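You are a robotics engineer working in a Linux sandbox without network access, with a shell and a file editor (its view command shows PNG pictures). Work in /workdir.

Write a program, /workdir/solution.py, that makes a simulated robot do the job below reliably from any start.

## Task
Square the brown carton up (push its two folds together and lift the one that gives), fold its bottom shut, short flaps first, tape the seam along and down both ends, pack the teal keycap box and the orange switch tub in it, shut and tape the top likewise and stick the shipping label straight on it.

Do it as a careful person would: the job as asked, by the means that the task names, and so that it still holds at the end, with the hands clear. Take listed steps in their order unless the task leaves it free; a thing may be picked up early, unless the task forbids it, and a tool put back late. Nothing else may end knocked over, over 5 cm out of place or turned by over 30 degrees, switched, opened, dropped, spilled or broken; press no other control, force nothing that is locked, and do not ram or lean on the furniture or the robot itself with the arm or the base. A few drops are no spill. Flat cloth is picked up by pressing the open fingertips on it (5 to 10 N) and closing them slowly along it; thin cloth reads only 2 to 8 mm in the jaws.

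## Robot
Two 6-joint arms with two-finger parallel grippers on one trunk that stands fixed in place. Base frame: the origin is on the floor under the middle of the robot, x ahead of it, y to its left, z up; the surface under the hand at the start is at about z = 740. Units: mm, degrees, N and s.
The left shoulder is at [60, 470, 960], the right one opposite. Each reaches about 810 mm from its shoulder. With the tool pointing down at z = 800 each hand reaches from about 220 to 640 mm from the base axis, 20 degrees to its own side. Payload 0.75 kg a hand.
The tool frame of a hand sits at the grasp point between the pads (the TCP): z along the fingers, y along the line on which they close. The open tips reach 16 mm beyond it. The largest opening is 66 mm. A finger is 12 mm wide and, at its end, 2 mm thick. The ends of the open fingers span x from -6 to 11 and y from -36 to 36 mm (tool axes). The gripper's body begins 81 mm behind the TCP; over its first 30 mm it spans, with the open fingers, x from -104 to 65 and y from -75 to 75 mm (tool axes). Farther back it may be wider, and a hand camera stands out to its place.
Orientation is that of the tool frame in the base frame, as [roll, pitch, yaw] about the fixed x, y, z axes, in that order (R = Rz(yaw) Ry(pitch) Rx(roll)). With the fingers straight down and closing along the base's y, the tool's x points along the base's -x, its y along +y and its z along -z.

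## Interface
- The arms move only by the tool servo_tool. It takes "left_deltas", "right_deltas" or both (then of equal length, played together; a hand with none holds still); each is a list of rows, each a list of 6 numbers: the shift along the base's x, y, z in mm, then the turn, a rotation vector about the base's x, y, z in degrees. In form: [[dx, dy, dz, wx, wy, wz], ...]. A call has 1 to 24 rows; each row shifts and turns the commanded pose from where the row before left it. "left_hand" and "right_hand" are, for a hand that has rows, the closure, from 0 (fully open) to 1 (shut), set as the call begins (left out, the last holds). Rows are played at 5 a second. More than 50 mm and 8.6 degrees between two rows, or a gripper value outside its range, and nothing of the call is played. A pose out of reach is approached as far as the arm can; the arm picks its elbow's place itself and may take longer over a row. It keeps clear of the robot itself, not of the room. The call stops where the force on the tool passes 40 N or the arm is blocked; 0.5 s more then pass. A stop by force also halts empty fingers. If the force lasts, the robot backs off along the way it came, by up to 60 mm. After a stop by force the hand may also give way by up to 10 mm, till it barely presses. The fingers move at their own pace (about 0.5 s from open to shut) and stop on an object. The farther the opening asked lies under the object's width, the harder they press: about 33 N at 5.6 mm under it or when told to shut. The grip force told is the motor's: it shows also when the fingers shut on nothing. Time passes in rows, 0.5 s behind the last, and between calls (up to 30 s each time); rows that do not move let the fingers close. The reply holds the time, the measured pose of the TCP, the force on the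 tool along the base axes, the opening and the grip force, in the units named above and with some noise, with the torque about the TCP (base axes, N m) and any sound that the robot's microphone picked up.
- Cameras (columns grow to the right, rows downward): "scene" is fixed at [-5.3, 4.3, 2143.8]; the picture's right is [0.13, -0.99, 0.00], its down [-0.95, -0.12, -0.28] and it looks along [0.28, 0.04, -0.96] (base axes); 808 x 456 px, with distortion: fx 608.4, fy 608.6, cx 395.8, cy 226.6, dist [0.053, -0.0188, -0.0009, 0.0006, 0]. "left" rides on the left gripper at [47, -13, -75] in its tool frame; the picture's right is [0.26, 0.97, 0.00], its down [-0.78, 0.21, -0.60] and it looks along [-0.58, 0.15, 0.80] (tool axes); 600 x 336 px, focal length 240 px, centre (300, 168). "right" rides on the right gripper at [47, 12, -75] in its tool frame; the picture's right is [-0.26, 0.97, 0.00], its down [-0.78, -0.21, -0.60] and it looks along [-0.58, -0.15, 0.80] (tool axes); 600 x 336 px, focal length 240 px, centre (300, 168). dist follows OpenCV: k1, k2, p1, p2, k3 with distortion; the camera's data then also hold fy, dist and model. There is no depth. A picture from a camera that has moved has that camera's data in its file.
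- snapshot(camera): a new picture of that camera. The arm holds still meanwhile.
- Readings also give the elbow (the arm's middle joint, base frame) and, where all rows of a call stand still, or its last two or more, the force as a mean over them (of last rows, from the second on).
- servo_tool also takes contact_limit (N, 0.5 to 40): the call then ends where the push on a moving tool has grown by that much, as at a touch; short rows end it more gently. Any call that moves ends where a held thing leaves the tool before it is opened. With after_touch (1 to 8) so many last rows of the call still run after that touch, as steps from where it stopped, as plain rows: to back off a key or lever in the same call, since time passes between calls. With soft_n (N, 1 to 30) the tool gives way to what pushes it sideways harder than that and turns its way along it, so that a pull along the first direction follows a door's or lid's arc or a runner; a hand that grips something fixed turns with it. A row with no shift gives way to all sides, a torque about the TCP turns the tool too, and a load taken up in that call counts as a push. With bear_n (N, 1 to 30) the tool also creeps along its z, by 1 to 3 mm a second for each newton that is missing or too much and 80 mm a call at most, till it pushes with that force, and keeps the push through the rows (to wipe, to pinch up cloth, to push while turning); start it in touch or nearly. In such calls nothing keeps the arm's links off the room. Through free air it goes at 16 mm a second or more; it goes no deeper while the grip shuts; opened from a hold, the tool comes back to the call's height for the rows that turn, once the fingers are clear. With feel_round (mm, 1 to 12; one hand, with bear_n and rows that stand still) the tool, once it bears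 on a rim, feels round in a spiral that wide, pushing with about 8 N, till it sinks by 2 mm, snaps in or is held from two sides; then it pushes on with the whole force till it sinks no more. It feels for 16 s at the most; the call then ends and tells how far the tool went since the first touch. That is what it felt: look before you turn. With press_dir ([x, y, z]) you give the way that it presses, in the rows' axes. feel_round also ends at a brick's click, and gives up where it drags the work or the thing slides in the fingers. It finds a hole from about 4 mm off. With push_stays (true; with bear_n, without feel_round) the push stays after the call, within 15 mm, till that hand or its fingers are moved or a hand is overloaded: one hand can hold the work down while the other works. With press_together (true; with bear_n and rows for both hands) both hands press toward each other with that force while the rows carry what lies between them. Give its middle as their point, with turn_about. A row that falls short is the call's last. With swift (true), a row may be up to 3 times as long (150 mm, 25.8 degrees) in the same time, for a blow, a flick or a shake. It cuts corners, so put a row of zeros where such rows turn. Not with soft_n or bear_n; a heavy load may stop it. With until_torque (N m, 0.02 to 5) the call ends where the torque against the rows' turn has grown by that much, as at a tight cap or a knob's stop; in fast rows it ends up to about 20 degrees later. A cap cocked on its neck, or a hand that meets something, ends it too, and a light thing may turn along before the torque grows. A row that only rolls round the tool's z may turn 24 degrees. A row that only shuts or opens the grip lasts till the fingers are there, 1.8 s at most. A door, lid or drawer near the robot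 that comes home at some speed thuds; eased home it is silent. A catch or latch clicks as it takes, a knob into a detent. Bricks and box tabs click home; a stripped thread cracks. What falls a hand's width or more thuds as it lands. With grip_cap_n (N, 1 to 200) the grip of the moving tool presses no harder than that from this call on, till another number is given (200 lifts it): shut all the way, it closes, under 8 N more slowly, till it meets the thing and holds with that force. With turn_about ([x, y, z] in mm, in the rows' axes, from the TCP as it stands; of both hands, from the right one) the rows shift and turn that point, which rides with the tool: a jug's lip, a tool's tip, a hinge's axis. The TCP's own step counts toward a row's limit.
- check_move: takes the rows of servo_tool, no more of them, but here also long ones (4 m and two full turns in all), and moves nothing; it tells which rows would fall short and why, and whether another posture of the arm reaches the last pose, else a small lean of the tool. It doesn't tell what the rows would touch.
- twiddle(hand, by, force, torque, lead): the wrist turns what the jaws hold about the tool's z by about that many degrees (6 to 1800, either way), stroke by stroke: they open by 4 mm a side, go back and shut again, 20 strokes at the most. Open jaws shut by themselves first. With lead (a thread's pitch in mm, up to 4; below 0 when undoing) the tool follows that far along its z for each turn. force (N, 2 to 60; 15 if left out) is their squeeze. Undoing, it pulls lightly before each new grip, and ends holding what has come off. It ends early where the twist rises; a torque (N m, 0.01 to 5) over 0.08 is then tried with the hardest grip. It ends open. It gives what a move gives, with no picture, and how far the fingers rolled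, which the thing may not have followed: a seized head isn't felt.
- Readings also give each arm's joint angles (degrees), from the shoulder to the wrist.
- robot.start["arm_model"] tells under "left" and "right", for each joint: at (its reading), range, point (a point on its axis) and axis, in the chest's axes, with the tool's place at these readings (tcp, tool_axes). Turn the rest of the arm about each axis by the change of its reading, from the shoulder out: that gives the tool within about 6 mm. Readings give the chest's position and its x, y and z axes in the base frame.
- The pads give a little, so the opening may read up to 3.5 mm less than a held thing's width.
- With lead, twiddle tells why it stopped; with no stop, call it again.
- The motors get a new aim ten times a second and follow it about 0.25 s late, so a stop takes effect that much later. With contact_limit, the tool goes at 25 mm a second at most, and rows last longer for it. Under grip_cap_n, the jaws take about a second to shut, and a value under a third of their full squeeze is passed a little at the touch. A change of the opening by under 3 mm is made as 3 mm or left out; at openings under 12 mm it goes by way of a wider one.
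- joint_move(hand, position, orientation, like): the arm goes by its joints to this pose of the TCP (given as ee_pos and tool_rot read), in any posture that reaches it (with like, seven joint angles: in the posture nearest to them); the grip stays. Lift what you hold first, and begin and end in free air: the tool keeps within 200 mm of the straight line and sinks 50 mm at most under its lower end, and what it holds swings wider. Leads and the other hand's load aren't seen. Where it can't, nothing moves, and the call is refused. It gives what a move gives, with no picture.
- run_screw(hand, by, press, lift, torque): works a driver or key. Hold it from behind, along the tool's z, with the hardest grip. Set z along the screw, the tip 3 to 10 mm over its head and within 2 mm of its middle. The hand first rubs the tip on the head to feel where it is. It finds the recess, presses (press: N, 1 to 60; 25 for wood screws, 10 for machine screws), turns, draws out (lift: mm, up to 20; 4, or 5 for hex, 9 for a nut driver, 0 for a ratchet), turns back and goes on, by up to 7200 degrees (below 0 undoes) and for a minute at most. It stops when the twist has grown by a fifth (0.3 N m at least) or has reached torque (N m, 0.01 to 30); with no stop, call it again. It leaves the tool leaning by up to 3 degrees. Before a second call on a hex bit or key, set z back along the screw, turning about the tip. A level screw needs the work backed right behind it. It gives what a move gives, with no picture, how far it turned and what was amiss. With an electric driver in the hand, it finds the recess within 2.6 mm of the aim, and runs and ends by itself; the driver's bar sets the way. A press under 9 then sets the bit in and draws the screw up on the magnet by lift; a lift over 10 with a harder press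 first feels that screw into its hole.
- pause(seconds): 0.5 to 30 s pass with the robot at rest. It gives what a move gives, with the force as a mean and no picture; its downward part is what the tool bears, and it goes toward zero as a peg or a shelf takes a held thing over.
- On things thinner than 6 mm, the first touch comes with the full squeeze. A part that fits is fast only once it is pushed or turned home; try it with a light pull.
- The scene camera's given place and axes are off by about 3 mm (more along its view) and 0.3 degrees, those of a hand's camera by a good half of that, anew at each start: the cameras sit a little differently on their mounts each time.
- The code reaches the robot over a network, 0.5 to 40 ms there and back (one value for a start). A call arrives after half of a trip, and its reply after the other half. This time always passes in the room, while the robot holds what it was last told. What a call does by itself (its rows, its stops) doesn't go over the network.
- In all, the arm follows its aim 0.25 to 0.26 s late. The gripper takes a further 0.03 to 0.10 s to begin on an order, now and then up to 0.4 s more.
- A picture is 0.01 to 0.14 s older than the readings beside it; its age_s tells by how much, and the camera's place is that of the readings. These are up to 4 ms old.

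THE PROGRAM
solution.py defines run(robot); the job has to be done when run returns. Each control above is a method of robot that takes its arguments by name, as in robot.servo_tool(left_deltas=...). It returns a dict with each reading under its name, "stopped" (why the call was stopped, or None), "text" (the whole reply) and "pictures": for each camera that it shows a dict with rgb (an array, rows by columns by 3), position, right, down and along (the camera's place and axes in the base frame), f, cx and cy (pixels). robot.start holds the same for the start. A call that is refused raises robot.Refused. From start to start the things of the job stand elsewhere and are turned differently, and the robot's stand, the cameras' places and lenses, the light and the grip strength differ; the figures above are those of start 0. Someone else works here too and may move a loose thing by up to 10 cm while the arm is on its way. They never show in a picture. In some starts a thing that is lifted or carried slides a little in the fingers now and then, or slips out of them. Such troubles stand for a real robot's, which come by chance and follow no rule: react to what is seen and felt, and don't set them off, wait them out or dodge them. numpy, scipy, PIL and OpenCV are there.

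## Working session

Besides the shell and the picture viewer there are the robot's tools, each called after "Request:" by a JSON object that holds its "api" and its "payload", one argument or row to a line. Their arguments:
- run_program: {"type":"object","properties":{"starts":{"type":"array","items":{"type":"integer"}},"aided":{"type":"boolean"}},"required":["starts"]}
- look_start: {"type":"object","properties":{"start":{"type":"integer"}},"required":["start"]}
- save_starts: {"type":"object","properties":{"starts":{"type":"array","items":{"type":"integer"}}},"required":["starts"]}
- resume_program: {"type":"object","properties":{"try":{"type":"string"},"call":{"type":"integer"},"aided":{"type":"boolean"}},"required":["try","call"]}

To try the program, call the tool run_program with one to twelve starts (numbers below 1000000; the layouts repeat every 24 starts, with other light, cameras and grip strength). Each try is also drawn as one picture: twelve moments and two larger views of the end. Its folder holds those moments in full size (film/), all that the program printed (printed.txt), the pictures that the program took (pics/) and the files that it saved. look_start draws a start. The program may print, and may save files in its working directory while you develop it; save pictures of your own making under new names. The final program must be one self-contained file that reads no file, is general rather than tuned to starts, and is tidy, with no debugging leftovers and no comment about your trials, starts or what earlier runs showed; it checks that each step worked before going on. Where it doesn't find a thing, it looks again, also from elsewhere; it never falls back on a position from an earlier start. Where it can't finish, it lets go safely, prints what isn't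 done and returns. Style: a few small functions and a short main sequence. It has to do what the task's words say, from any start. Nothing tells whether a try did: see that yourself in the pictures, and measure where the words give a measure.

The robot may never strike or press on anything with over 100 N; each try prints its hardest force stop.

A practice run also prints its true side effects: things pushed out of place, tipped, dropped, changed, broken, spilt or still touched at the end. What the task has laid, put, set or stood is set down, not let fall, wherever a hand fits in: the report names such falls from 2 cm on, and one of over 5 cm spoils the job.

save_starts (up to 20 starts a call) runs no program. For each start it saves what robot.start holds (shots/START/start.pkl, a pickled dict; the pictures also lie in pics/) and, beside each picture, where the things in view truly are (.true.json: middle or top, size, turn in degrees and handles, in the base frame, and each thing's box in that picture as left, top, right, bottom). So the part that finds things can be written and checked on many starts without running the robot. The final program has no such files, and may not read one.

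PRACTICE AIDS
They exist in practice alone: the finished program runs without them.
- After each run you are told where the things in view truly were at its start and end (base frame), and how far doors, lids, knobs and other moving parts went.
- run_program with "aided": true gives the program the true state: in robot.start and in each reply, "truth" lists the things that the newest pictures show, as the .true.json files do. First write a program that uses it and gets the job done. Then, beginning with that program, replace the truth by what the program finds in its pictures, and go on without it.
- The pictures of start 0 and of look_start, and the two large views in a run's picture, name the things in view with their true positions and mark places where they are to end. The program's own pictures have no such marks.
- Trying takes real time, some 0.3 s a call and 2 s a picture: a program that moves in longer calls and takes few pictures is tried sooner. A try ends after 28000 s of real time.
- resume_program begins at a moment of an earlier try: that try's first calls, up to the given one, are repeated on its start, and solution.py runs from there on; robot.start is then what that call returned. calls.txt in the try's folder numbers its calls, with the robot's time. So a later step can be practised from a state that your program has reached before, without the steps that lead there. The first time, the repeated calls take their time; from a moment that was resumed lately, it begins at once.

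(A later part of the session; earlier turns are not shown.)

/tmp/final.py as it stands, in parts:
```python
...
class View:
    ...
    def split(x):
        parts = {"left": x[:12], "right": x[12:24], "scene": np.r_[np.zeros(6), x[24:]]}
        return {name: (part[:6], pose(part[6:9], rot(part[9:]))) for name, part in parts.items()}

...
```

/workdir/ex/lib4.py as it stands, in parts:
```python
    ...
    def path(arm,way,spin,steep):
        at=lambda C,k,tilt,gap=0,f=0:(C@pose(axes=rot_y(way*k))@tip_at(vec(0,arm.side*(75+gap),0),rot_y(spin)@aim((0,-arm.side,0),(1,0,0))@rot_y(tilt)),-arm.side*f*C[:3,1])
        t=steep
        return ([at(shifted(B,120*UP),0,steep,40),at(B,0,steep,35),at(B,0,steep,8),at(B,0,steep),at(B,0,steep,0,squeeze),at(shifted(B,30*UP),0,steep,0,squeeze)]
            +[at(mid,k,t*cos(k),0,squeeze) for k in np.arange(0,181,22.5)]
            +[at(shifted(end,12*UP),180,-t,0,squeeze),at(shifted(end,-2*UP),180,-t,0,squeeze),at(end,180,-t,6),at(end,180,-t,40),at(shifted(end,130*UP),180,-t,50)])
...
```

View /workdir/runs/115_start139/film.png

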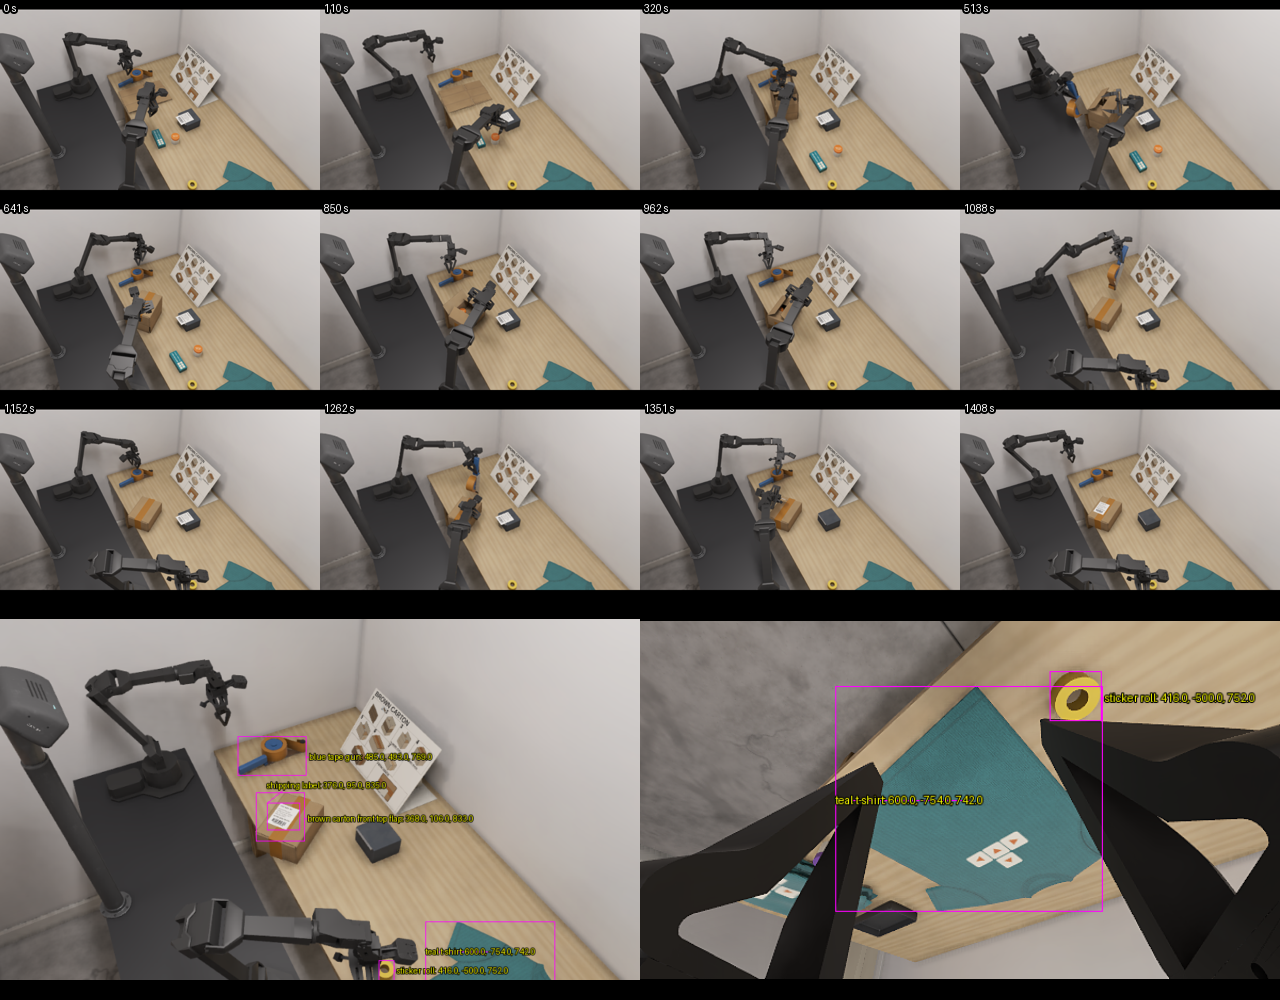

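```bash
cd /workdir && head -5 runs/115_start139/calls.txt | cut -c1-300; grep -n -i -E "left the|slip|drop|thud|fell|stop|refus" runs/115_start139/calls.txt | cut -c1-220 | head -20; grep -n "does not reach" solution.py; cat v_pics.py
```

```text
1 1.6 s servo_tool
2 5.5 s servo_tool
3 5.6 s snapshot
4 10.0 s servo_tool
5 11.1 s pause
251:            raise Failed(f"the {self.name} arm does not reach {origin(T).round()}")
import sys,cv2,numpy as np
# v_pics.py run_start cols scale name...
r,cols,sc=sys.argv[1],int(sys.argv[2]),float(sys.argv[3]); a,b=r.split('_'); ims=[]
for n in sys.argv[4:]:
    im=cv2.imread(f'/workdir/runs/{a}_start{b}/pics/{n}.png')
    if 'scene' in n: im=im[90:330,150:580]
    im=cv2.resize(im,(int(600*sc),int(336*sc)),interpolation=cv2.INTER_CUBIC); cv2.putText(im,n,(4,18),0,.6,(0,255,255),2); ims.append(im)
while len(ims)%cols: ims.append(ims[0]*0)
cv2.imwrite('/workdir/v/a.png',np.vstack([np.hstack(ims[i:i+cols]) for i in range(0,len(ims),cols)]))
```

```bash
cd /workdir && awk '$2>1000 && $2<1320' runs/115_start139/calls.txt | awk '{printf "%s:%s:%s ", $1,$2,substr($4,1,4)}' | fold -w 220; echo; ls runs/115_start139/pics | grep png | tail -60 | tr '\n' ' '; grep -n "^def " solution.py | sed -n 1,400p | tail -70
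```

```text
628:1002.1:serv 629:1003.2:serv 630:1007.4:serv 631:1011.2:serv 632:1012.2:paus 633:1012.3:snap 634:1012.3:snap 635:1016.7:serv 636:1017.8:paus 637:1017.8:snap 638:1017.9:snap 639:1022.3:serv 640:1023.0:serv 641:1023.8:s
erv 642:1024.5:serv 643:1025.2:serv 644:1027.8:serv 645:1029.5:serv 646:1029.6:snap 647:1029.6:snap 648:1029.7:snap 649:1033.0:serv 650:1034.7:serv 651:1036.1:serv 652:1037.0:serv 653:1037.8:serv 654:1038.5:serv 655:1039
.7:serv 656:1041.0:serv 657:1042.2:serv 658:1043.4:serv 659:1044.6:serv 660:1045.9:serv 661:1047.2:serv 662:1049.0:serv 663:1050.2:serv 664:1051.9:serv 665:1057.5:serv 666:1058.3:serv 667:1059.7:serv 668:1062.1:serv 669:
1064.2:serv 670:1065.7:serv 671:1070.7:serv 672:1071.6:serv 673:1073.2:serv 674:1075.5:serv 675:1078.9:serv 676:1081.3:serv 677:1083.5:serv 678:1088.0:serv 679:1090.6:serv 680:1093.6:serv 681:1096.5:serv 682:1099.5:serv 
683:1102.4:serv 684:1103.2:serv 685:1104.1:serv 686:1106.1:serv 687:1111.5:serv 688:1112.3:serv 689:1113.3:paus 690:1113.3:snap 691:1113.4:snap 692:1119.0:serv 693:1119.8:serv 694:1120.5:serv 695:1122.6:serv 696:1124.8:s
erv 697:1127.0:serv 698:1130.7:serv 699:1131.8:paus 700:1131.8:snap 701:1131.8:snap 702:1131.9:snap 703:1137.5:serv 704:1139.6:serv 705:1140.7:paus 706:1140.7:snap 707:1140.8:snap 708:1144.9:serv 709:1150.2:serv 710:1151
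.0:serv 711:1152.0:paus 712:1152.0:snap 713:1152.1:snap 714:1154.2:serv 715:1154.9:serv 716:1155.7:serv 717:1156.4:serv 718:1156.5:snap 719:1158.5:serv 720:1159.5:serv 721:1163.8:serv 722:1164.6:serv 723:1167.6:serv 724:
1170.5:serv 725:1171.7:serv 726:1175.7:serv 727:1179.2:serv 728:1180.2:paus 729:1180.3:snap 730:1180.3:snap 731:1184.6:serv 732:1185.6:paus 733:1185.7:snap 734:1185.7:snap 735:1189.9:serv 736:1190.7:serv 737:1191.4:serv 
738:1192.1:serv 739:1192.9:serv 740:1195.7:serv 741:1197.4:serv 742:1197.4:snap 743:1197.5:snap 744:1197.5:snap 745:1200.9:serv 746:1202.5:serv 747:1203.8:serv 748:1204.8:serv 749:1205.5:serv 750:1206.3:serv 751:1207.4:s
erv 752:1208.6:serv 753:1209.8:serv 754:1211.0:serv 755:1211.9:serv 756:1213.3:serv 757:1214.6:serv 758:1216.4:serv 759:1217.5:serv 760:1219.3:serv 761:1224.6:serv 762:1225.4:serv 763:1226.7:serv 764:1229.1:serv 765:1231
.0:serv 766:1232.6:serv 767:1237.4:serv 768:1238.3:serv 769:1239.9:serv 770:1242.2:serv 771:1245.6:serv 772:1248.5:serv 773:1249.9:serv 774:1250.6:serv 775:1251.6:serv 776:1252.9:serv 777:1254.1:serv 778:1256.0:serv 779:
1257.7:serv 780:1258.6:serv 781:1261.8:serv 782:1263.3:serv 783:1268.1:serv 784:1270.2:serv 785:1273.2:serv 786:1276.2:serv 787:1279.1:serv 788:1282.0:serv 789:1282.8:serv 790:1283.7:serv 791:1285.7:serv 792:1291.0:serv 
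793:1291.8:serv 794:1292.8:paus 795:1292.8:snap 796:1292.9:snap 797:1296.4:serv 798:1298.6:serv 799:1302.3:serv 800:1303.4:paus 801:1303.4:snap 802:1303.5:snap 803:1303.5:snap 804:1316.2:serv 805:1318.3:serv 806:1319.4:p
aus 807:1319.4:snap 808:1319.4:snap 809:1319.5:snap 
562_left.png 563_right.png 577_scene.png 578_left.png 579_right.png 593_scene.png 594_left.png 595_right.png 634_scene.png 635_left.png 636_right.png 645_scene.png 646_left.png 647_right.png 651_scene.png 652_left.png 657_scene.png 658_left.png 662_left.png 673_scene.png 674_right.png 677_scene.png 678_right.png 686_scene.png 687_right.png 688_left.png 731_scene.png 732_left.png 741_scene.png 742_left.png 743_right.png 747_scene.png 748_left.png 753_scene.png 754_left.png 759_left.png 770_scene.png 771_right.png 774_scene.png 775_right.png 783_scene.png 784_right.png 785_left.png 837_scene.png 838_left.png 843_scene.png 844_left.png 845_right.png 849_scene.png 850_left.png 851_right.png 854_scene.png 855_right.png 873_scene.png 874_left.png 877_scene.png 878_left.png 897_scene.png 898_left.png 899_right.png 1573:def swivel(rig, way):
1589:def corner_pose(side, end, turn, spin, tilt, gap=0, up=0):
1597:def slide_shut(rig, way):
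1619:def bring(rig, move, scores_at, yaws):
1638:def sprung(angle):
1643:def push_along(rig, paths):
1725:def own_half(carton, flap):
1730:def straddles(carton, flap, tilts, leans):
1736:def push_flaps(rig, strokes, in_turn=False):
1745:def let_spring(rig, strokes):
1752:def pinch_pose(carton, angle, spin, back=0, inward=0):
1757:def pinch_choices(carton):
1761:def lead_long_flap(rig, spin):
1791:def press_flat(rig, arm):
1801:def crease_long_flaps(rig):
1818:def tuck_short_flaps(rig):
1829:def fold_long_flaps(rig):
1844:def folding_scores(rig, sites):
1849:def bring_to_folding(rig):
1855:def gun_grasp(slant):
1880:def gun_pose(x, z, lean):
1891:def holding_choices(arm):
1902:def holding_margins(rig, tops):
1911:def taping_scores(rig, sites):
1919:def elbow_room(rig):
1924:def rising_way(rig, grip, grasp=GUN_GRASP):
1938:def hold_gun(rig, grasp):
1943:def gun_grip(arm, place):
1950:def raise_gun(rig):
1963:def lower_gun(rig):
1972:def gun_can_rise(rig):
1979:def tug_gun(rig, name):
1998:def fetch_gun(rig):
2008:def put_gun_back(rig):
2020:def fit_gun(hand_pose, views):
2033:def measure_gun(rig):
2046:def hold_flaps(rig):
2064:def press(rig, arm, points, obstacles, force, tilts=(10, 20, 30, 40)):
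2115:def tape_near_end(roller):
2133:def tape_far_end(roller):
2146:def run_tape(rig):
2162:def tape_contrast(views, carton):
2174:def check_tape(rig):
2187:def tape_seam(rig):
2211:def side_pose(side, spin, tilt, i, gap, up):
2217:def turning_choices(side):
2223:def turning_scores(rig, sites):
2228:def turn_over(rig):
2252:def spread_long_flaps(rig):
2261:def shows_in_carton(rig, thing):
2267:def pack(rig, thing):
2289:def pinches(tilt, droop=0):
2298:def peeling_choices(rig):
2305:def laying_pose(hold, pitch, angle, up=0, back=0):
2313:def laying_margins(rig, tops, holds):
2322:def peeling_margins(rig, tops):
2328:def pinch_margins(rig, tops):
2332:def labelling_scores(rig, sites):
2338:def take_label(rig):
2355:def label_slips(p):
2360:def fit_label(hand_pose, hold, views):
2374:def measure_label(rig):
2389:def lay_label(rig):
2417:def label_on_carton(rig):
2423:def rub_label(rig, label):
2430:def stick_label(rig):
2447:def clear_table(rig):
2455:def fold_flaps(rig):
2460:def fill(rig):
2473:def run(robot):
```

```bash
cd /workdir && sed -n 2040,2210p solution.py; sed -n 2440,2483p solution.py; sed -n 215,275p solution.py
```

```text
    grasp, quality = fit_gun(arm.pose, views)
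    if quality < 0.2:
        raise Failed("the tape gun does not show in the hand")
    hold_gun(rig, grasp)


def hold_flaps(rig):
    """Press both long flaps shut with the open right hand."""
    arm, carton = rig.right, rig.carton
    above, *landing, T, _ = carton.frame @ holding_choices(arm)[pick_best(arm, holding_margins(rig, carton.frame[None])[0])]
    travel(rig, {arm: above}, OPEN)
    rig.move({arm: raised(above, -10)})
    rig.settle(arm)
    rig.follow({arm: [(down, -3 * UP) for down in landing]}, step=6, turn=4)
    rig.move({arm: (T, -24 * UP)}, step=6, grips={arm: 60})
    views = [View(rig), View(rig, arm), View(rig, rig.left)]
    shut, quality = Carton(carton.frame, carton.top, 0, [90] * 4).fitted(views, 12, 10, 0, 0)
    if quality < 0.08 or abs(origin(arm.pose)[2] - origin(T)[2]) > 10:
        raise Failed("the long flaps do not press shut")
    lengthwise = apply(inverse(carton.frame), origin(shut.frame))[0]  # the hands hide the ends, so this shows poorly
    carton.frame = shut.frame @ pose((-np.clip(0.8 * lengthwise, -10, 10), 0, 0))
    return T


def press(rig, arm, points, obstacles, force, tilts=(10, 20, 30, 40)):
    """Press on some points in turn with the shut fingertips, and stay on the last."""
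    axes = best_axes(rig, arm, lambda axes: [tip_at(point + up * UP, axes) for up in (0, 40) for point in points[::3]],
                     [obstacles] * 2 * len(points[::3]), tilts)
    travel(rig, {arm: tip_at(points[0] + 40 * UP, axes)}, 0)
    for point in points:
        rig.follow({arm: [raised(arm.target, 15)] * (point is not points[0]) + [tip_at(point + 12 * UP, axes)]})
        rig.move({arm: (tip_at(point, axes), -force * UP)}, step=6)


class Roller:
    """Leads the roller of the gun in the left hand over the carton. Tape only sticks where it presses with some 5 N.

    Pushing on an end wall pries the gun askew in the fingers. Their opening tells how far, and the hand makes up for it."""

    def __init__(self, rig):
        self.rig, self.snug, self.shift = rig, rig.left.opening, 0

    def grasp(self, side):
        pried = side * np.interp(self.rig.left.opening - self.snug, (0.1, 0.5, 1.2, 2.4, 4), (0, 3.5, 6.5, 9, 11))
        return pose(origin(self.rig.gun_grasp), rot_z(pried) @ self.rig.gun_grasp[:3, :3])

    def place(self, side=0):
        return apply(inverse(self.rig.carton.frame) @ self.rig.left.pose @ inverse(self.grasp(side)), ROLLER) - (self.shift, 0, 0)

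    def lead(self, x, z, lean, down=0, onward=0, step=6, side=0, y=0):
        """Go to a place and push down and along the seam. Returns where the roller has come to."""
        rig, gun = self.rig, shifted(gun_pose(x, z, lean), (self.shift, y, 0))
        rig.heard, down = "", min(down, 0.66 * rig.left.squeeze)  # a harder push may topple the gun in the fingers
        rig.move({rig.left: pushing(rig.carton.frame, gun @ self.grasp(side), onward, 0, -down)}, step=step)
        return self.place(side)

    def press_wall(self, side, lean, z, push):
        """Roll along an end wall. Returns what was heard."""
        self.lead(side * np.clip(side * self.place(side)[0], 110, 128), z, lean, onward=-side * push, side=side)
        return self.rig.heard

    def catch(self, end, heights):
        """Rub on an end wall, harder and harder, until tape is heard to come off the roll. Returns a push that will do."""
        for _ in range(3):
            before = self.place(end[0])[0]
            if "rip" in self.press_wall(*end, heights[0], 4):
                return 5.5
            if abs(self.place(end[0])[0] - before) < 2:
                break
        for push in (4, 5, 6, 7):
            if any("rip" in self.press_wall(*end, z, push) for z in heights):
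                return max(push + 0.5, 5.5)
        raise Failed("the tape does not catch on the carton")


def tape_near_end(roller):
    roller.lead(-140, 20, -4, step=15)
    if roller.lead(-130, -LEG, -4, step=15)[2] > 15 - LEG:
        raise Failed("the tape gun does not get down beside the carton")
    push = roller.catch(NEAR_END, (-LEG, 18 - LEG))
    for z in (-LEG, -28, -14):
        roller.press_wall(*NEAR_END, z, push)
    roller.shift = np.clip(roller.place(-1)[0] + 119, 0, 12)
    roller.press_wall(*NEAR_END, -2, push)
    for station in OVER_THE_EDGE:
        roller.lead(*station)
    stray = max(roller.place()[1] - 2, 0)  # the roller keeps to the track on which it lands
    for station, y in zip(ONTO_THE_TOP, (-1.5 * stray, -stray / 2)):
        roller.lead(*station, y=y)
    if roller.place()[2] < 5:
        raise Failed("the tape gun does not get onto the carton")


def tape_far_end(roller):
    for station in OFF_THE_TOP:
        roller.lead(*station)
    push = roller.catch(FAR_END, (-19, -31, -2 - LEG))
    for z in (-38, -4 - LEG):
        roller.press_wall(*FAR_END, z, push)
    for lean in (44, 36, 30, 24):
        if "snap" in roller.press_wall(FAR_END[0], lean, -4 - LEG, 4) and lean < 40:
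            break
    roller.lead(150, -LEG, 35, step=10)
    roller.lead(155, 30, 10, step=10)


def run_tape(rig):
    """Lay tape up the near end, along the seam and down the far end, and cut it."""
    (left, right), carton, roller = rig.arms, rig.carton, Roller(rig)
    held = hold_flaps(rig)
    tape_near_end(roller)
    rig.move({right: raised(held, 60)}, step=12)
    park(rig, right)
    for station in ALONG_THE_TOP:
        if abs(roller.lead(*station, onward=1, step=10)[2] - 11) > 11:
            raise Failed("the tape gun runs off the seam")
    carton.flaps[:] = 90
    press(rig, right, [apply(carton.frame, (-50, -45, 0))], carton.blocks(range(4)) + arm_blocks(left), 20, (20, 30, 40, 45))
    tape_far_end(roller)
    rig.move({right: raised(right.pose, 60)})


def tape_contrast(views, carton):
    """For places up the near end, along the seam and down the far end: how much redder they are than the card beside them."""
    x, z = vec(-109, -109, *range(-90, 91, 20), 109, 109), vec(-27, -14, *[0] * 10, -14, -27)
    points = apply(carton.frame, vec(x[:, None], vec(-10, 10, -58, -48, 48, 58), z[:, None] - 1))
    normals, redder, seen = vec(np.sign(x) * (z < 0), 0, z == 0) @ carton.frame[:3, :3].T, 0, 0
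    for view in views:
        facing = np.maximum((unit(origin(view.pose) - points[:, 0]) * normals).sum(1) - 0.25, 0) * view.sample(view.free, points).min(1)
        red, _, blue = np.moveaxis(np.log(view.sample(cv2.blur(view.rgb, (3, 3)), points) + 1.0), -1, 0)
        redder, seen = redder + facing * ((red - blue)[:, :2].min(1) - np.median((red - blue)[:, 2:], 1)), seen + facing
    return redder / (seen + 1e-9)


def check_tape(rig):
    """Look at both ends, and from further sides if need be: a gleam can hide the tape."""
    frame, contrast = rig.carton.frame, 0
    for ways in ((25, 35, 45), (60, 70), (-10, 0, 10)):
        views = views_from(rig, {arm: vantage(rig, arm, apply(frame, (80 * arm.side, 0, -20)), 350, (45, 55),
                                              yaw_of(frame) + 90 + 90 * arm.side + vec(*ways)) for arm in rig.arms})
        rig.carton = rig.carton.sought(views) or rig.carton
        contrast = np.maximum(contrast, tape_contrast(views, rig.carton))
        if contrast.min() > 0.1:
            return
    raise Failed("the tape does not cover the seam and both ends")


def tape_seam(rig):
    fold_long_flaps(rig)
    bring(rig, slide_shut, taping_scores, range(34, 55, 4))
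    park(rig, rig.right)
    try:
        fetch_gun(rig)
        measure_gun(rig)
        run_tape(rig)
    except Failed:
        withdraw(rig)
        raise
    finally:
        with contextlib.suppress(Failed):
            persist(rig, put_gun_back, look=False)
        unload(rig)
    check_tape(rig)


# ---------------------------------------------------------------- turning the carton over and packing it

TURNS = np.r_[[0] * 4, np.linspace(0, 180, 9), 180, 180]
TURNING_WAY = pose(vec(0, 0, np.r_[108, 138, 155, 170, [175] * 9, 74, 60]), rot_y(-TURNS))  # frames of the carton's middle


    skew = wrap(yaw_of(label) - yaw_of(rig.carton.frame), 180)
    if abs(skew) > 6:
        print("Not done as asked: the label sits askew.")


# ---------------------------------------------------------------- the job

def clear_table(rig):
    names = [last_seen(rig, thing) or seek(rig, thing) for thing in (KEYCAPS, TUB)]
    for y, name in sorted((origin(rig.places[name])[1], name) for name in names):
        if y > ASIDE:
            set_aside(rig, name)
    park(rig, rig.right)


def fold_flaps(rig):
    tuck_short_flaps(rig)
    fold_long_flaps(rig)


def fill(rig):
    bring_to_folding(rig)
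    spread_long_flaps(rig)
    pack(rig, KEYCAPS)
    pack(rig, TUB)


STEPS = [(survey, "finding the things"), (clear_table, "making room"), (square_up, "squaring the carton up"),
         (stand_up, "standing it on end"), (fold_flaps, "folding its bottom shut"), (tape_seam, "taping its bottom"),
         (turn_over, "turning it upright"), (fill, "packing it"), (fold_flaps, "folding its top shut"),
         (tape_seam, "taping its top"), (stick_label, "sticking the label on")]


def run(robot):
    rig = Rig(robot)
    for number, (step, _) in enumerate(STEPS):
        try:
            persist(rig, step)
        except Failed as trouble:
            print(f"Stopped because {trouble}. Not done: {', '.join(name for _, name in STEPS[number:])}.")
            break
    for step in (unload, park):
        with contextlib.suppress(Failed):
            persist(rig, step, look=False)
        self.opening, self.squeeze = reply[self.name + "_grip_width"], reply[self.name + "_gripper_force"]

    @property
    def pose(self):
        return forward(self.side, self.q + self.offsets)

    @property
    def posture(self):
        return self.aim + self.offsets

    @property
    def target(self):
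        return forward(self.side, self.posture)

    def joints(self, T):
        return joints(self.side, T, self.aim[4] < 0)

    def room(self, posture):
        return room(posture - self.offsets)

    def torques(self, q):
        """The torques that the arm's weight, its load and its push put on the joints."""
        elbow, wrist, T = chain(self.side, q + np.array([-np.eye(6), np.eye(6)]) / 2)
        lifting = (7.6 * elbow + 8.1 * wrist + 4.4 * origin(T) + self.weight * apply(T, self.weight_at)) @ UP
        before, after = lifting + apply(T, self.push_at) @ self.push
        return (before - after) / 1000 / np.radians(1)

    def command_for(self, q):
        """The pose to command so that the joints come to read q."""
        self.lean = np.clip(self.lean + (q - self.aim) / 0.3, -1, 1)
        self.aim, torques = q, self.torques(q)
        return forward(self.side, q - SAG * torques + (PLAY + PLAY_BY_LOAD * np.abs(torques)) * self.lean + self.trim)

    def leg(self, T, by_joints, count):
        """Evenly spaced postures on the way to the pose T."""
        if self.room(self.joints(T)) < min(0, room(self.aim) - 1):
            raise Failed(f"the {self.name} arm does not reach {origin(T).round()}")
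        shares = np.linspace(0, 1, count + 1)[:, None]
        if by_joints:
            return self.posture + (self.joints(T) - self.posture) * shares
        return self.joints(stepped(self.target, difference(self.target, T) * shares))

    def rows_needed(self, T, push, by_joints, step, turn):
        poses = forward(self.side, self.leg(T, by_joints, 6))
        parts = 6 * np.array([difference(a, b) for a, b in zip(poses, poses[1:])])
        return int(max(norm(parts[:, :3]).max() / step, norm(parts[:, 3:]).max() / turn, norm(push - self.push) / 4) + .99)

    def commands(self, T, push, by_joints, count):
        found = []
        for q, self.push in zip(self.leg(T, by_joints, count)[1:], np.linspace(self.push, push, count + 1)[1:]):
            found.append(self.command_for(q - self.offsets))
        return found


class Rig:
    """Both arms, and what is known of the table. All poses given to it are true poses."""

    def __init__(self, robot):
        self.robot = robot
        self.left, self.right = self.arms = Arm("left", 1, robot.start), Arm("right", -1, robot.start)
        self.scene_mount, self.gains = np.eye(4), {}
```

```bash
cd /workdir && python3 v_pics.py 115_139 3 0.85 686_scene 687_right 688_left 731_scene 732_left 741_scene 742_left 837_scene 843_scene
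```

```text
(no output)
```

View /workdir/v/a.png

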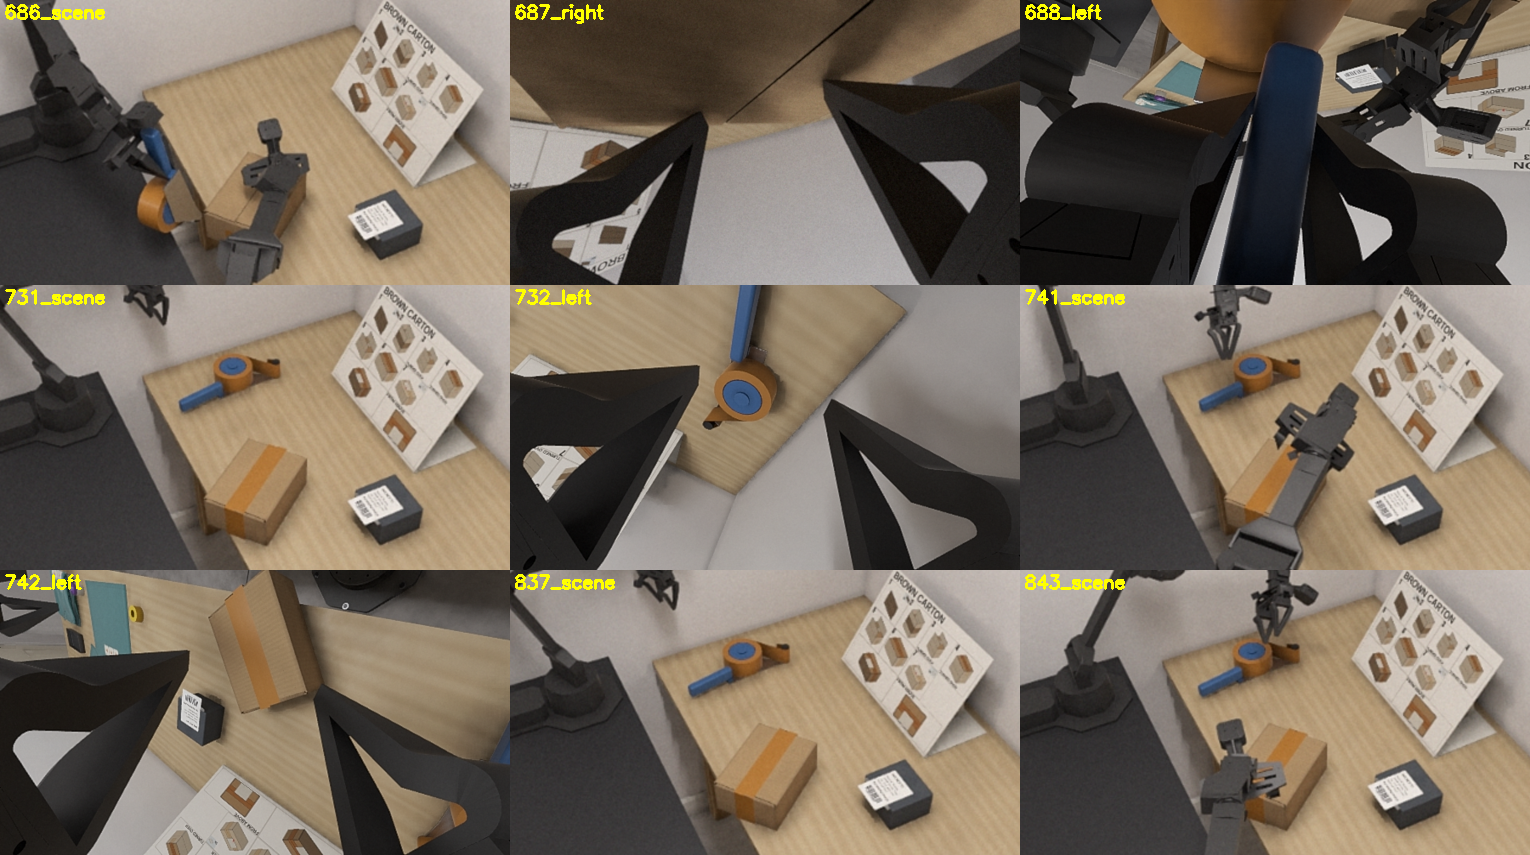

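```bash
cd /workdir && cat > v_chk.py <<'EOF'
import sys,glob,cv2,numpy as np,os,re
# last tape check (left hand's view of the far end), for each try of a run
run=sys.argv[1]; ims=[]
for d in sorted(glob.glob('runs/%s_start*'%run),key=lambda d:int(d.split('start')[1])):
    names=sorted((os.path.basename(f)[:-4] for f in glob.glob(d+'/pics/*.png')),key=lambda n:int(n.split('_')[0]))
    trip=[names[i:i+3] for i in range(len(names)-2) if [n.split('_')[1] for n in names[i:i+3]]==['scene','left','right'] and int(names[i+2].split('_')[0])-int(names[i].split('_')[0])==2]
    print(d,[t[0] for t in trip[-5:]])
    t=trip[int(sys.argv[2])]
    im=cv2.imread(f'{d}/pics/{t[int(sys.argv[3])]}.png'); im=cv2.resize(im[20:316,100:500],(400,296)); cv2.putText(im,d.split('start')[1]+' '+t[1],(4,20),0,.6,(0,255,255),2); ims.append(im)
while len(ims)%4: ims.append(ims[0]*0)
cv2.imwrite('v/a.png',np.vstack([np.hstack(ims[i:i+4]) for i in range(0,len(ims),4)]))
EOF
python3 v_chk.py 115 -3 1
```

```text
runs/115_start132 ['626_scene', '637_scene', '732_scene', '738_scene', '789_scene']
runs/115_start133 ['634_scene', '645_scene', '746_scene', '752_scene', '802_scene']
runs/115_start134 ['605_scene', '703_scene', '709_scene', '720_scene', '764_scene']
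runs/115_start135 ['615_scene', '626_scene', '727_scene', '733_scene', '778_scene']
runs/115_start136 ['592_scene', '603_scene', '704_scene', '710_scene', '760_scene']
runs/115_start137 ['602_scene', '613_scene', '709_scene', '715_scene', '765_scene']
runs/115_start138 ['642_scene', '741_scene', '747_scene', '759_scene', '808_scene']
runs/115_start139 ['645_scene', '741_scene', '843_scene', '849_scene', '897_scene']
runs/115_start140 ['630_scene', '730_scene', '736_scene', '747_scene', '793_scene']
runs/115_start141 ['675_scene', '687_scene', '787_scene', '793_scene', '842_scene']
runs/115_start142 ['691_scene', '702_scene', '805_scene', '811_scene', '860_scene']
runs/115_start143 ['653_scene', '752_scene', '758_scene', '769_scene', '820_scene']
```

View /workdir/v/a.png

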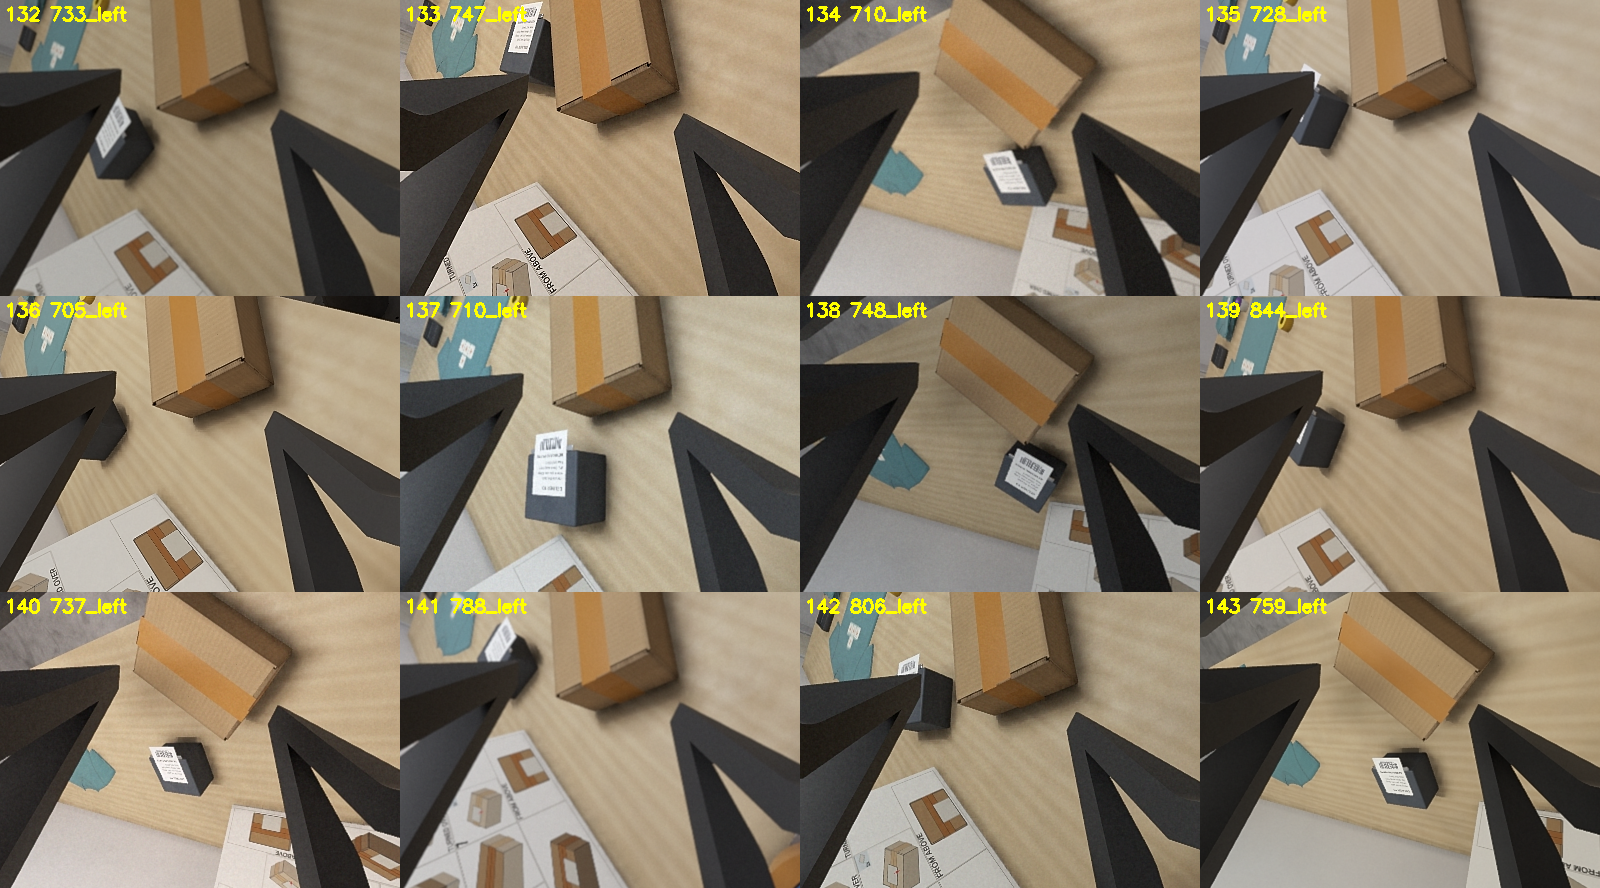

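```bash
cd /workdir && python3 - <<'EOF'
import cv2,numpy as np
ims=[]
for s,n in ((134,704),(138,742),(140,731),(143,753)):
    im=cv2.imread(f'runs/115_start{s}/pics/{n}_left.png')[0:200,180:450]; im=cv2.resize(im,(400,296),interpolation=cv2.INTER_CUBIC); cv2.putText(im,str(s),(4,20),0,.6,(0,255,255),2); ims.append(im)
cv2.imwrite('v/a.png',np.hstack(ims))
EOF
cmp solution.py runs/115_start139/solution.py && echo same
```

```text
same
```

View /workdir/v/a.png

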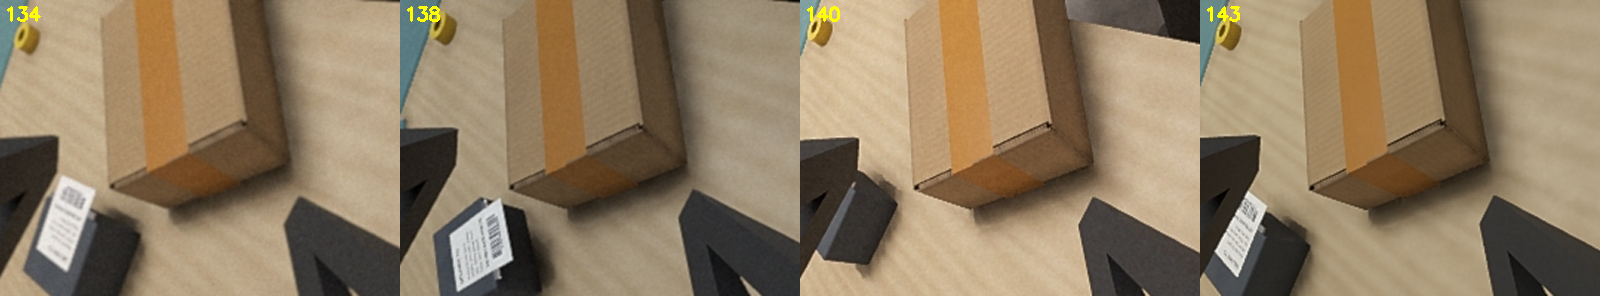

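Request:
{"api": "run_program", "payload": {
  "starts": [144,145,146,147,148,149,150,151,152,153,154,155]
}}

```text
start 144: the program ran to its end; ended at 1217 s after 761 calls; force stops 0; side effects: none; picture: runs/116_start144/film.png
truly, at the start (base frame, mm): teal keycap box middle [318.0, -242.0, 756.0], turned 125.0 degrees; brown carton inside top [330.0, 211.0, 818.0], turned -69.0 degrees; orange switch tub middle [425.0, -81.0, 771.0], turned -147.0 degrees; shipping label middle [541.0, -128.0, 815.0], turned -92.0 degrees; brown carton left bottom flap middle [282.0, 225.0, 748.0], turned to 0.0 degrees (shut 90.0, open 0.0); brown carton front bottom flap middle [289.0, 196.0, 742.0], turned to 0.0 degrees (shut 90.0, open 0.0); brown carton left wall middle [357.0, 254.0, 748.0], turned to 2.0 degrees (shut 90.0, open 0.0); brown carton back bottom flap middle [342.0, 56.0, 751.0], turned to 0.0 degrees (shut 90.0, open 0.0); brown carton back wall middle [420.0, 85.0, 751.0], turned to 178.0 degrees (shut 90.0, open 0.0); brown carton left top flap middle [431.0, 282.0, 748.0], turned to 0.0 degrees (shut 90.0, open 0.0); brown carton right bottom flap middle [356.0, 29.0, 744.0], turned to -0.0 degrees (shut 90.0, open 0.0); brown carton front top flap middle [446.0, 255.0, 742.0], turned to 0.0 degrees (shut 90.0, open 0.0); brown carton back top flap middle [499.0, 115.0, 751.0], turned to 0.0 degrees (shut 90.0, open 0.0); label feeder middle [574.0, -129.0, 777.0], turned -92.0 degrees
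truly, at the end (base frame, mm): brown carton middle [300.0, 170.0, 787.0], turned 50.0 degrees; shipping label middle [338.0, 132.0, 835.0], turned -41.0 degrees; sticker roll middle [316.0, -500.0, 752.0], turned 90.0 degrees; blue tape gun middle [445.0, 508.0, 769.0], turned 17.0 degrees; brown carton right top flap middle [404.0, 174.0, 829.0], turned to 89.9 degrees (shut 90.0, open 0.0); brown carton front top flap middle [329.0, 146.0, 833.0], turned to 90.2 degrees (shut 90.0, open 0.0); brown carton right wall middle [428.0, 204.0, 787.0], turned to 88.9 degrees (shut 90.0, open 0.0); teal t-shirt middle [500.0, -755.0, 742.0], its own corners (two of the hem, then the upper outer ends) [[231.0, -586.0, 742.0], [250.0, -950.0, 743.0], [641.0, -1022.0, 743.0], [612.0, -474.0, 743.0]], the middle of its top edge [724.0, -743.0, 742.0], 100% lying open; brown carton back top flap middle [390.0, 98.0, 833.0], turned to 90.2 degrees (shut 90.0, open 0.0); brown carton left top flap middle [315.0, 70.0, 829.0], turned to 89.9 degrees (shut 90.0, open 0.0)
truly, parts that move: brown carton left bottom flap turns from 90 (shut) to 0 (open) degrees: 0 at the start, 0 to 112.4 on the way, 89.7 at the end; brown carton front bottom flap turns from 90 (shut) to 0 (open) degrees: 0 at the start, -3.9 to 90.3 on the way, 90 at the end; brown carton left wall turns from 90 (shut) to 0 (open) degrees: 2 at the start, 2 to 92.4 on the way, 88.9 at the end; brown carton back bottom flap turns from 90 (shut) to 0 (open) degrees: 0 at the start, -1 to 90.3 on the way, 90 at the end; brown carton back wall turns from 90 (shut) to 0 (open) degrees: 178 at the start, 87.6 to 178 on the way, 91.1 at the end; brown carton left top flap turns from 90 (shut) to 0 (open) degrees: 0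 at the start, 0 to 103.6 on the way, 89.9 at the end; brown carton right bottom flap turns from 90 (shut) to 0 (open) degrees: -0 at the start, -0 to 104.8 on the way, 89.7 at the end; brown carton front top flap turns from 90 (shut) to 0 (open) degrees: 0 at the start, -82.5 to 90.3 on the way, 90.2 at the end

start 145: the program ran to its end; ended at 1197 s after 752 calls; force stops 0; side effects: none; picture: runs/116_start145/film.png
truly, at the start (base frame, mm): teal keycap box middle [372.0, -166.0, 756.0], turned 71.0 degrees; brown carton inside top [343.0, 175.0, 818.0], turned -52.0 degrees; orange switch tub middle [308.0, -17.0, 771.0], turned 157.0 degrees; shipping label middle [561.0, -129.0, 815.0], turned -72.0 degrees; brown carton left top flap middle [418.0, 273.0, 748.0], turned to 0.0 degrees (shut 90.0, open 0.0); brown carton front top flap middle [440.0, 252.0, 742.0], turned to 0.0 degrees (shut 90.0, open 0.0); brown carton left wall middle [355.0, 224.0, 748.0], turned to 2.0 degrees (shut 90.0, open 0.0); brown carton back bottom flap middle [400.0, 30.0, 751.0], turned to 0.0 degrees (shut 90.0, open 0.0); blue tape gun middle [415.0, 515.0, 769.0], turned 5.0 degrees; brown carton back top flap middle [532.0, 133.0, 751.0], turned to -0.1 degrees (shut 90.0, open 0.0); carton leaflet middle [715.0, 292.0, 873.0], turned -90.0 degrees; brown carton left bottom flap middle [293.0, 174.0, 748.0], turned to 0.0 degrees (shut 90.0, open 0.0); brown carton front bottom flap middle [308.0, 148.0, 742.0], turned to 0.0 degrees (shut 90.0, open 0.0); brown carton back wall middle [466.0, 82.0, 751.0], turned to 178.0 degrees (shut 90.0, open 0.0); label feeder middle [592.0, -118.0, 777.0], turned -72.0 degrees
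truly, at the end (base frame, mm): brown carton middle [293.0, 158.0, 787.0], turned 51.0 degrees; shipping label middle [335.0, 124.0, 835.0], turned -40.0 degrees; sticker roll middle [316.0, -500.0, 752.0], turned 90.0 degrees; blue tape gun middle [434.0, 505.0, 769.0], turned -8.0 degrees; brown carton right top flap middle [397.0, 164.0, 829.0], turned to 89.9 degrees (shut 90.0, open 0.0); brown carton right wall middle [421.0, 194.0, 787.0], turned to 88.7 degrees (shut 90.0, open 0.0); brown carton front top flap middle [322.0, 134.0, 833.0], turned to 90.2 degrees (shut 90.0, open 0.0); teal t-shirt middle [500.0, -754.0, 742.0], its own corners (two of the hem, then the upper outer ends) [[231.0, -586.0, 742.0], [251.0, -950.0, 743.0], [642.0, -1022.0, 743.0], [613.0, -474.0, 743.0]], the middle of its top edge [724.0, -743.0, 742.0], 100% lying open; brown carton back top flap middle [384.0, 88.0, 833.0], turned to 90.1 degrees (shut 90.0, open 0.0); brown carton left top flap middle [310.0, 58.0, 829.0], turned to 89.9 degrees (shut 90.0, open 0.0)
truly, parts that move: brown carton left top flap turns from 90 (shut) to 0 (open) degrees: 0 at the start, 0 to 107.3 on the way, 89.9 at the end; brown carton front top flap turns from 90 (shut) to 0 (open) degrees: 0 at the start, -78.1 to 90.3 on the way, 90.2 at the end; brown carton left wall turns from 90 (shut) to 0 (open) degrees: 2 at the start, 2 to 91.7 on the way, 88.7 at the end; brown carton back bottom flap turns from 90 (shut) to 0 (open) degrees: 0 at the start, -0.7 to 90.3 on the way, 90 at the end; brown carton back top flap turns from 90 (shut) to 0 (open) degrees: -0.1 at the start, -76.4 to 90.3 on the way, 90.1 at the end; brown carton left bottom flap turns from 90 (shut) to 0 (open) degrees: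 0 at the start, 0 to 110.2 on the way, 89.7 at the end; brown carton front bottom flap turns from 90 (shut) to 0 (open) degrees: 0 at the start, -3.7 to 90.3 on the way, 90 at the end; brown carton back wall turns from 90 (shut) to 0 (open) degrees: 178 at the start, 88.3 to 178 on the way, 91.3 at the end

start 146: the program ran to its end; ended at 1282 s after 851 calls; force stops 0; side effects: none; picture: runs/116_start146/film.png
truly, at the start (base frame, mm): teal keycap box middle [480.0, 35.0, 756.0], turned -98.0 degrees; brown carton inside top [590.0, 319.0, 818.0], turned -174.0 degrees; orange switch tub middle [355.0, 76.0, 771.0], turned 87.0 degrees; shipping label middle [604.0, -105.0, 815.0], turned -90.0 degrees; brown carton back bottom flap middle [436.0, 347.0, 751.0], turned to 0.0 degrees (shut 90.0, open 0.0); brown carton back wall middle [445.0, 264.0, 751.0], turned to 178.0 degrees (shut 90.0, open 0.0); brown carton back top flap middle [454.0, 180.0, 751.0], turned to 0.0 degrees (shut 90.0, open 0.0); label feeder middle [637.0, -105.0, 777.0], turned -90.0 degrees; blue tape gun middle [480.0, 489.0, 769.0], turned 10.0 degrees; brown carton front bottom flap middle [585.0, 363.0, 742.0], turned to 0.0 degrees (shut 90.0, open 0.0); brown carton left bottom flap middle [615.0, 363.0, 748.0], turned to 0.0 degrees (shut 90.0, open 0.0); brown carton left wall middle [624.0, 283.0, 748.0], turned to 2.0 degrees (shut 90.0, open 0.0); brown carton front top flap middle [603.0, 197.0, 742.0], turned to 0.0 degrees (shut 90.0, open 0.0); brown carton left top flap middle [633.0, 204.0, 748.0], turned to 0.0 degrees (shut 90.0, open 0.0)
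truly, at the end (base frame, mm): brown carton middle [339.0, 141.0, 787.0], turned 41.0 degrees; shipping label middle [369.0, 99.0, 835.0], turned -49.0 degrees; sticker roll middle [416.0, -500.0, 752.0], turned 90.0 degrees; blue tape gun middle [486.0, 494.0, 769.0], turned 13.0 degrees; brown carton front top flap middle [364.0, 112.0, 833.0], turned to 90.2 degrees (shut 90.0, open 0.0); brown carton right top flap middle [443.0, 129.0, 829.0], turned to 89.9 degrees (shut 90.0, open 0.0); brown carton right wall middle [471.0, 155.0, 787.0], turned to 88.7 degrees (shut 90.0, open 0.0); teal t-shirt middle [600.0, -755.0, 742.0], its own corners (two of the hem, then the upper outer ends) [[331.0, -586.0, 742.0], [350.0, -950.0, 743.0], [741.0, -1022.0, 743.0], [712.0, -474.0, 743.0]], the middle of its top edge [824.0, -743.0, 742.0], 100% lying open
truly, parts that move: brown carton back bottom flap turns from 90 (shut) to 0 (open) degrees: 0 at the start, -0.7 to 90.3 on the way, 90 at the end; brown carton back wall turns from 90 (shut) to 0 (open) degrees: 178 at the start, 86.5 to 178 on the way, 91.3 at the end; brown carton back top flap turns from 90 (shut) to 0 (open) degrees: 0 at the start, -73.8 to 90.3 on the way, 90.1 at the end; brown carton front bottom flap turns from 90 (shut) to 0 (open) degrees: 0 at the start, -4.3 to 90.3 on the way, 90 at the end; brown carton left bottom flap turns from 90 (shut) to 0 (open) degrees: 0 at the start, 0 to 110.5 on the way, 89.7 at the end; brown carton left wall turns from 90 (shut) to 0 (open) degrees: 2 at the start, 2 to 93.5 on the way, 88.7 at the end; brown carton front top flap turns from 90 (shut) to 0 (open) degrees: 0 at the start, -80.6 to 90.3 on the way, 90.2 at the end; brown carton left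 top flap turns from 90 (shut) to 0 (open) degrees: 0 at the start, -1.6 to 103.8 on the way, 89.9 at the end

start 147: the program ran to its end; ended at 1301 s after 829 calls; force stops 0; side effects: none; picture: runs/116_start147/film.png
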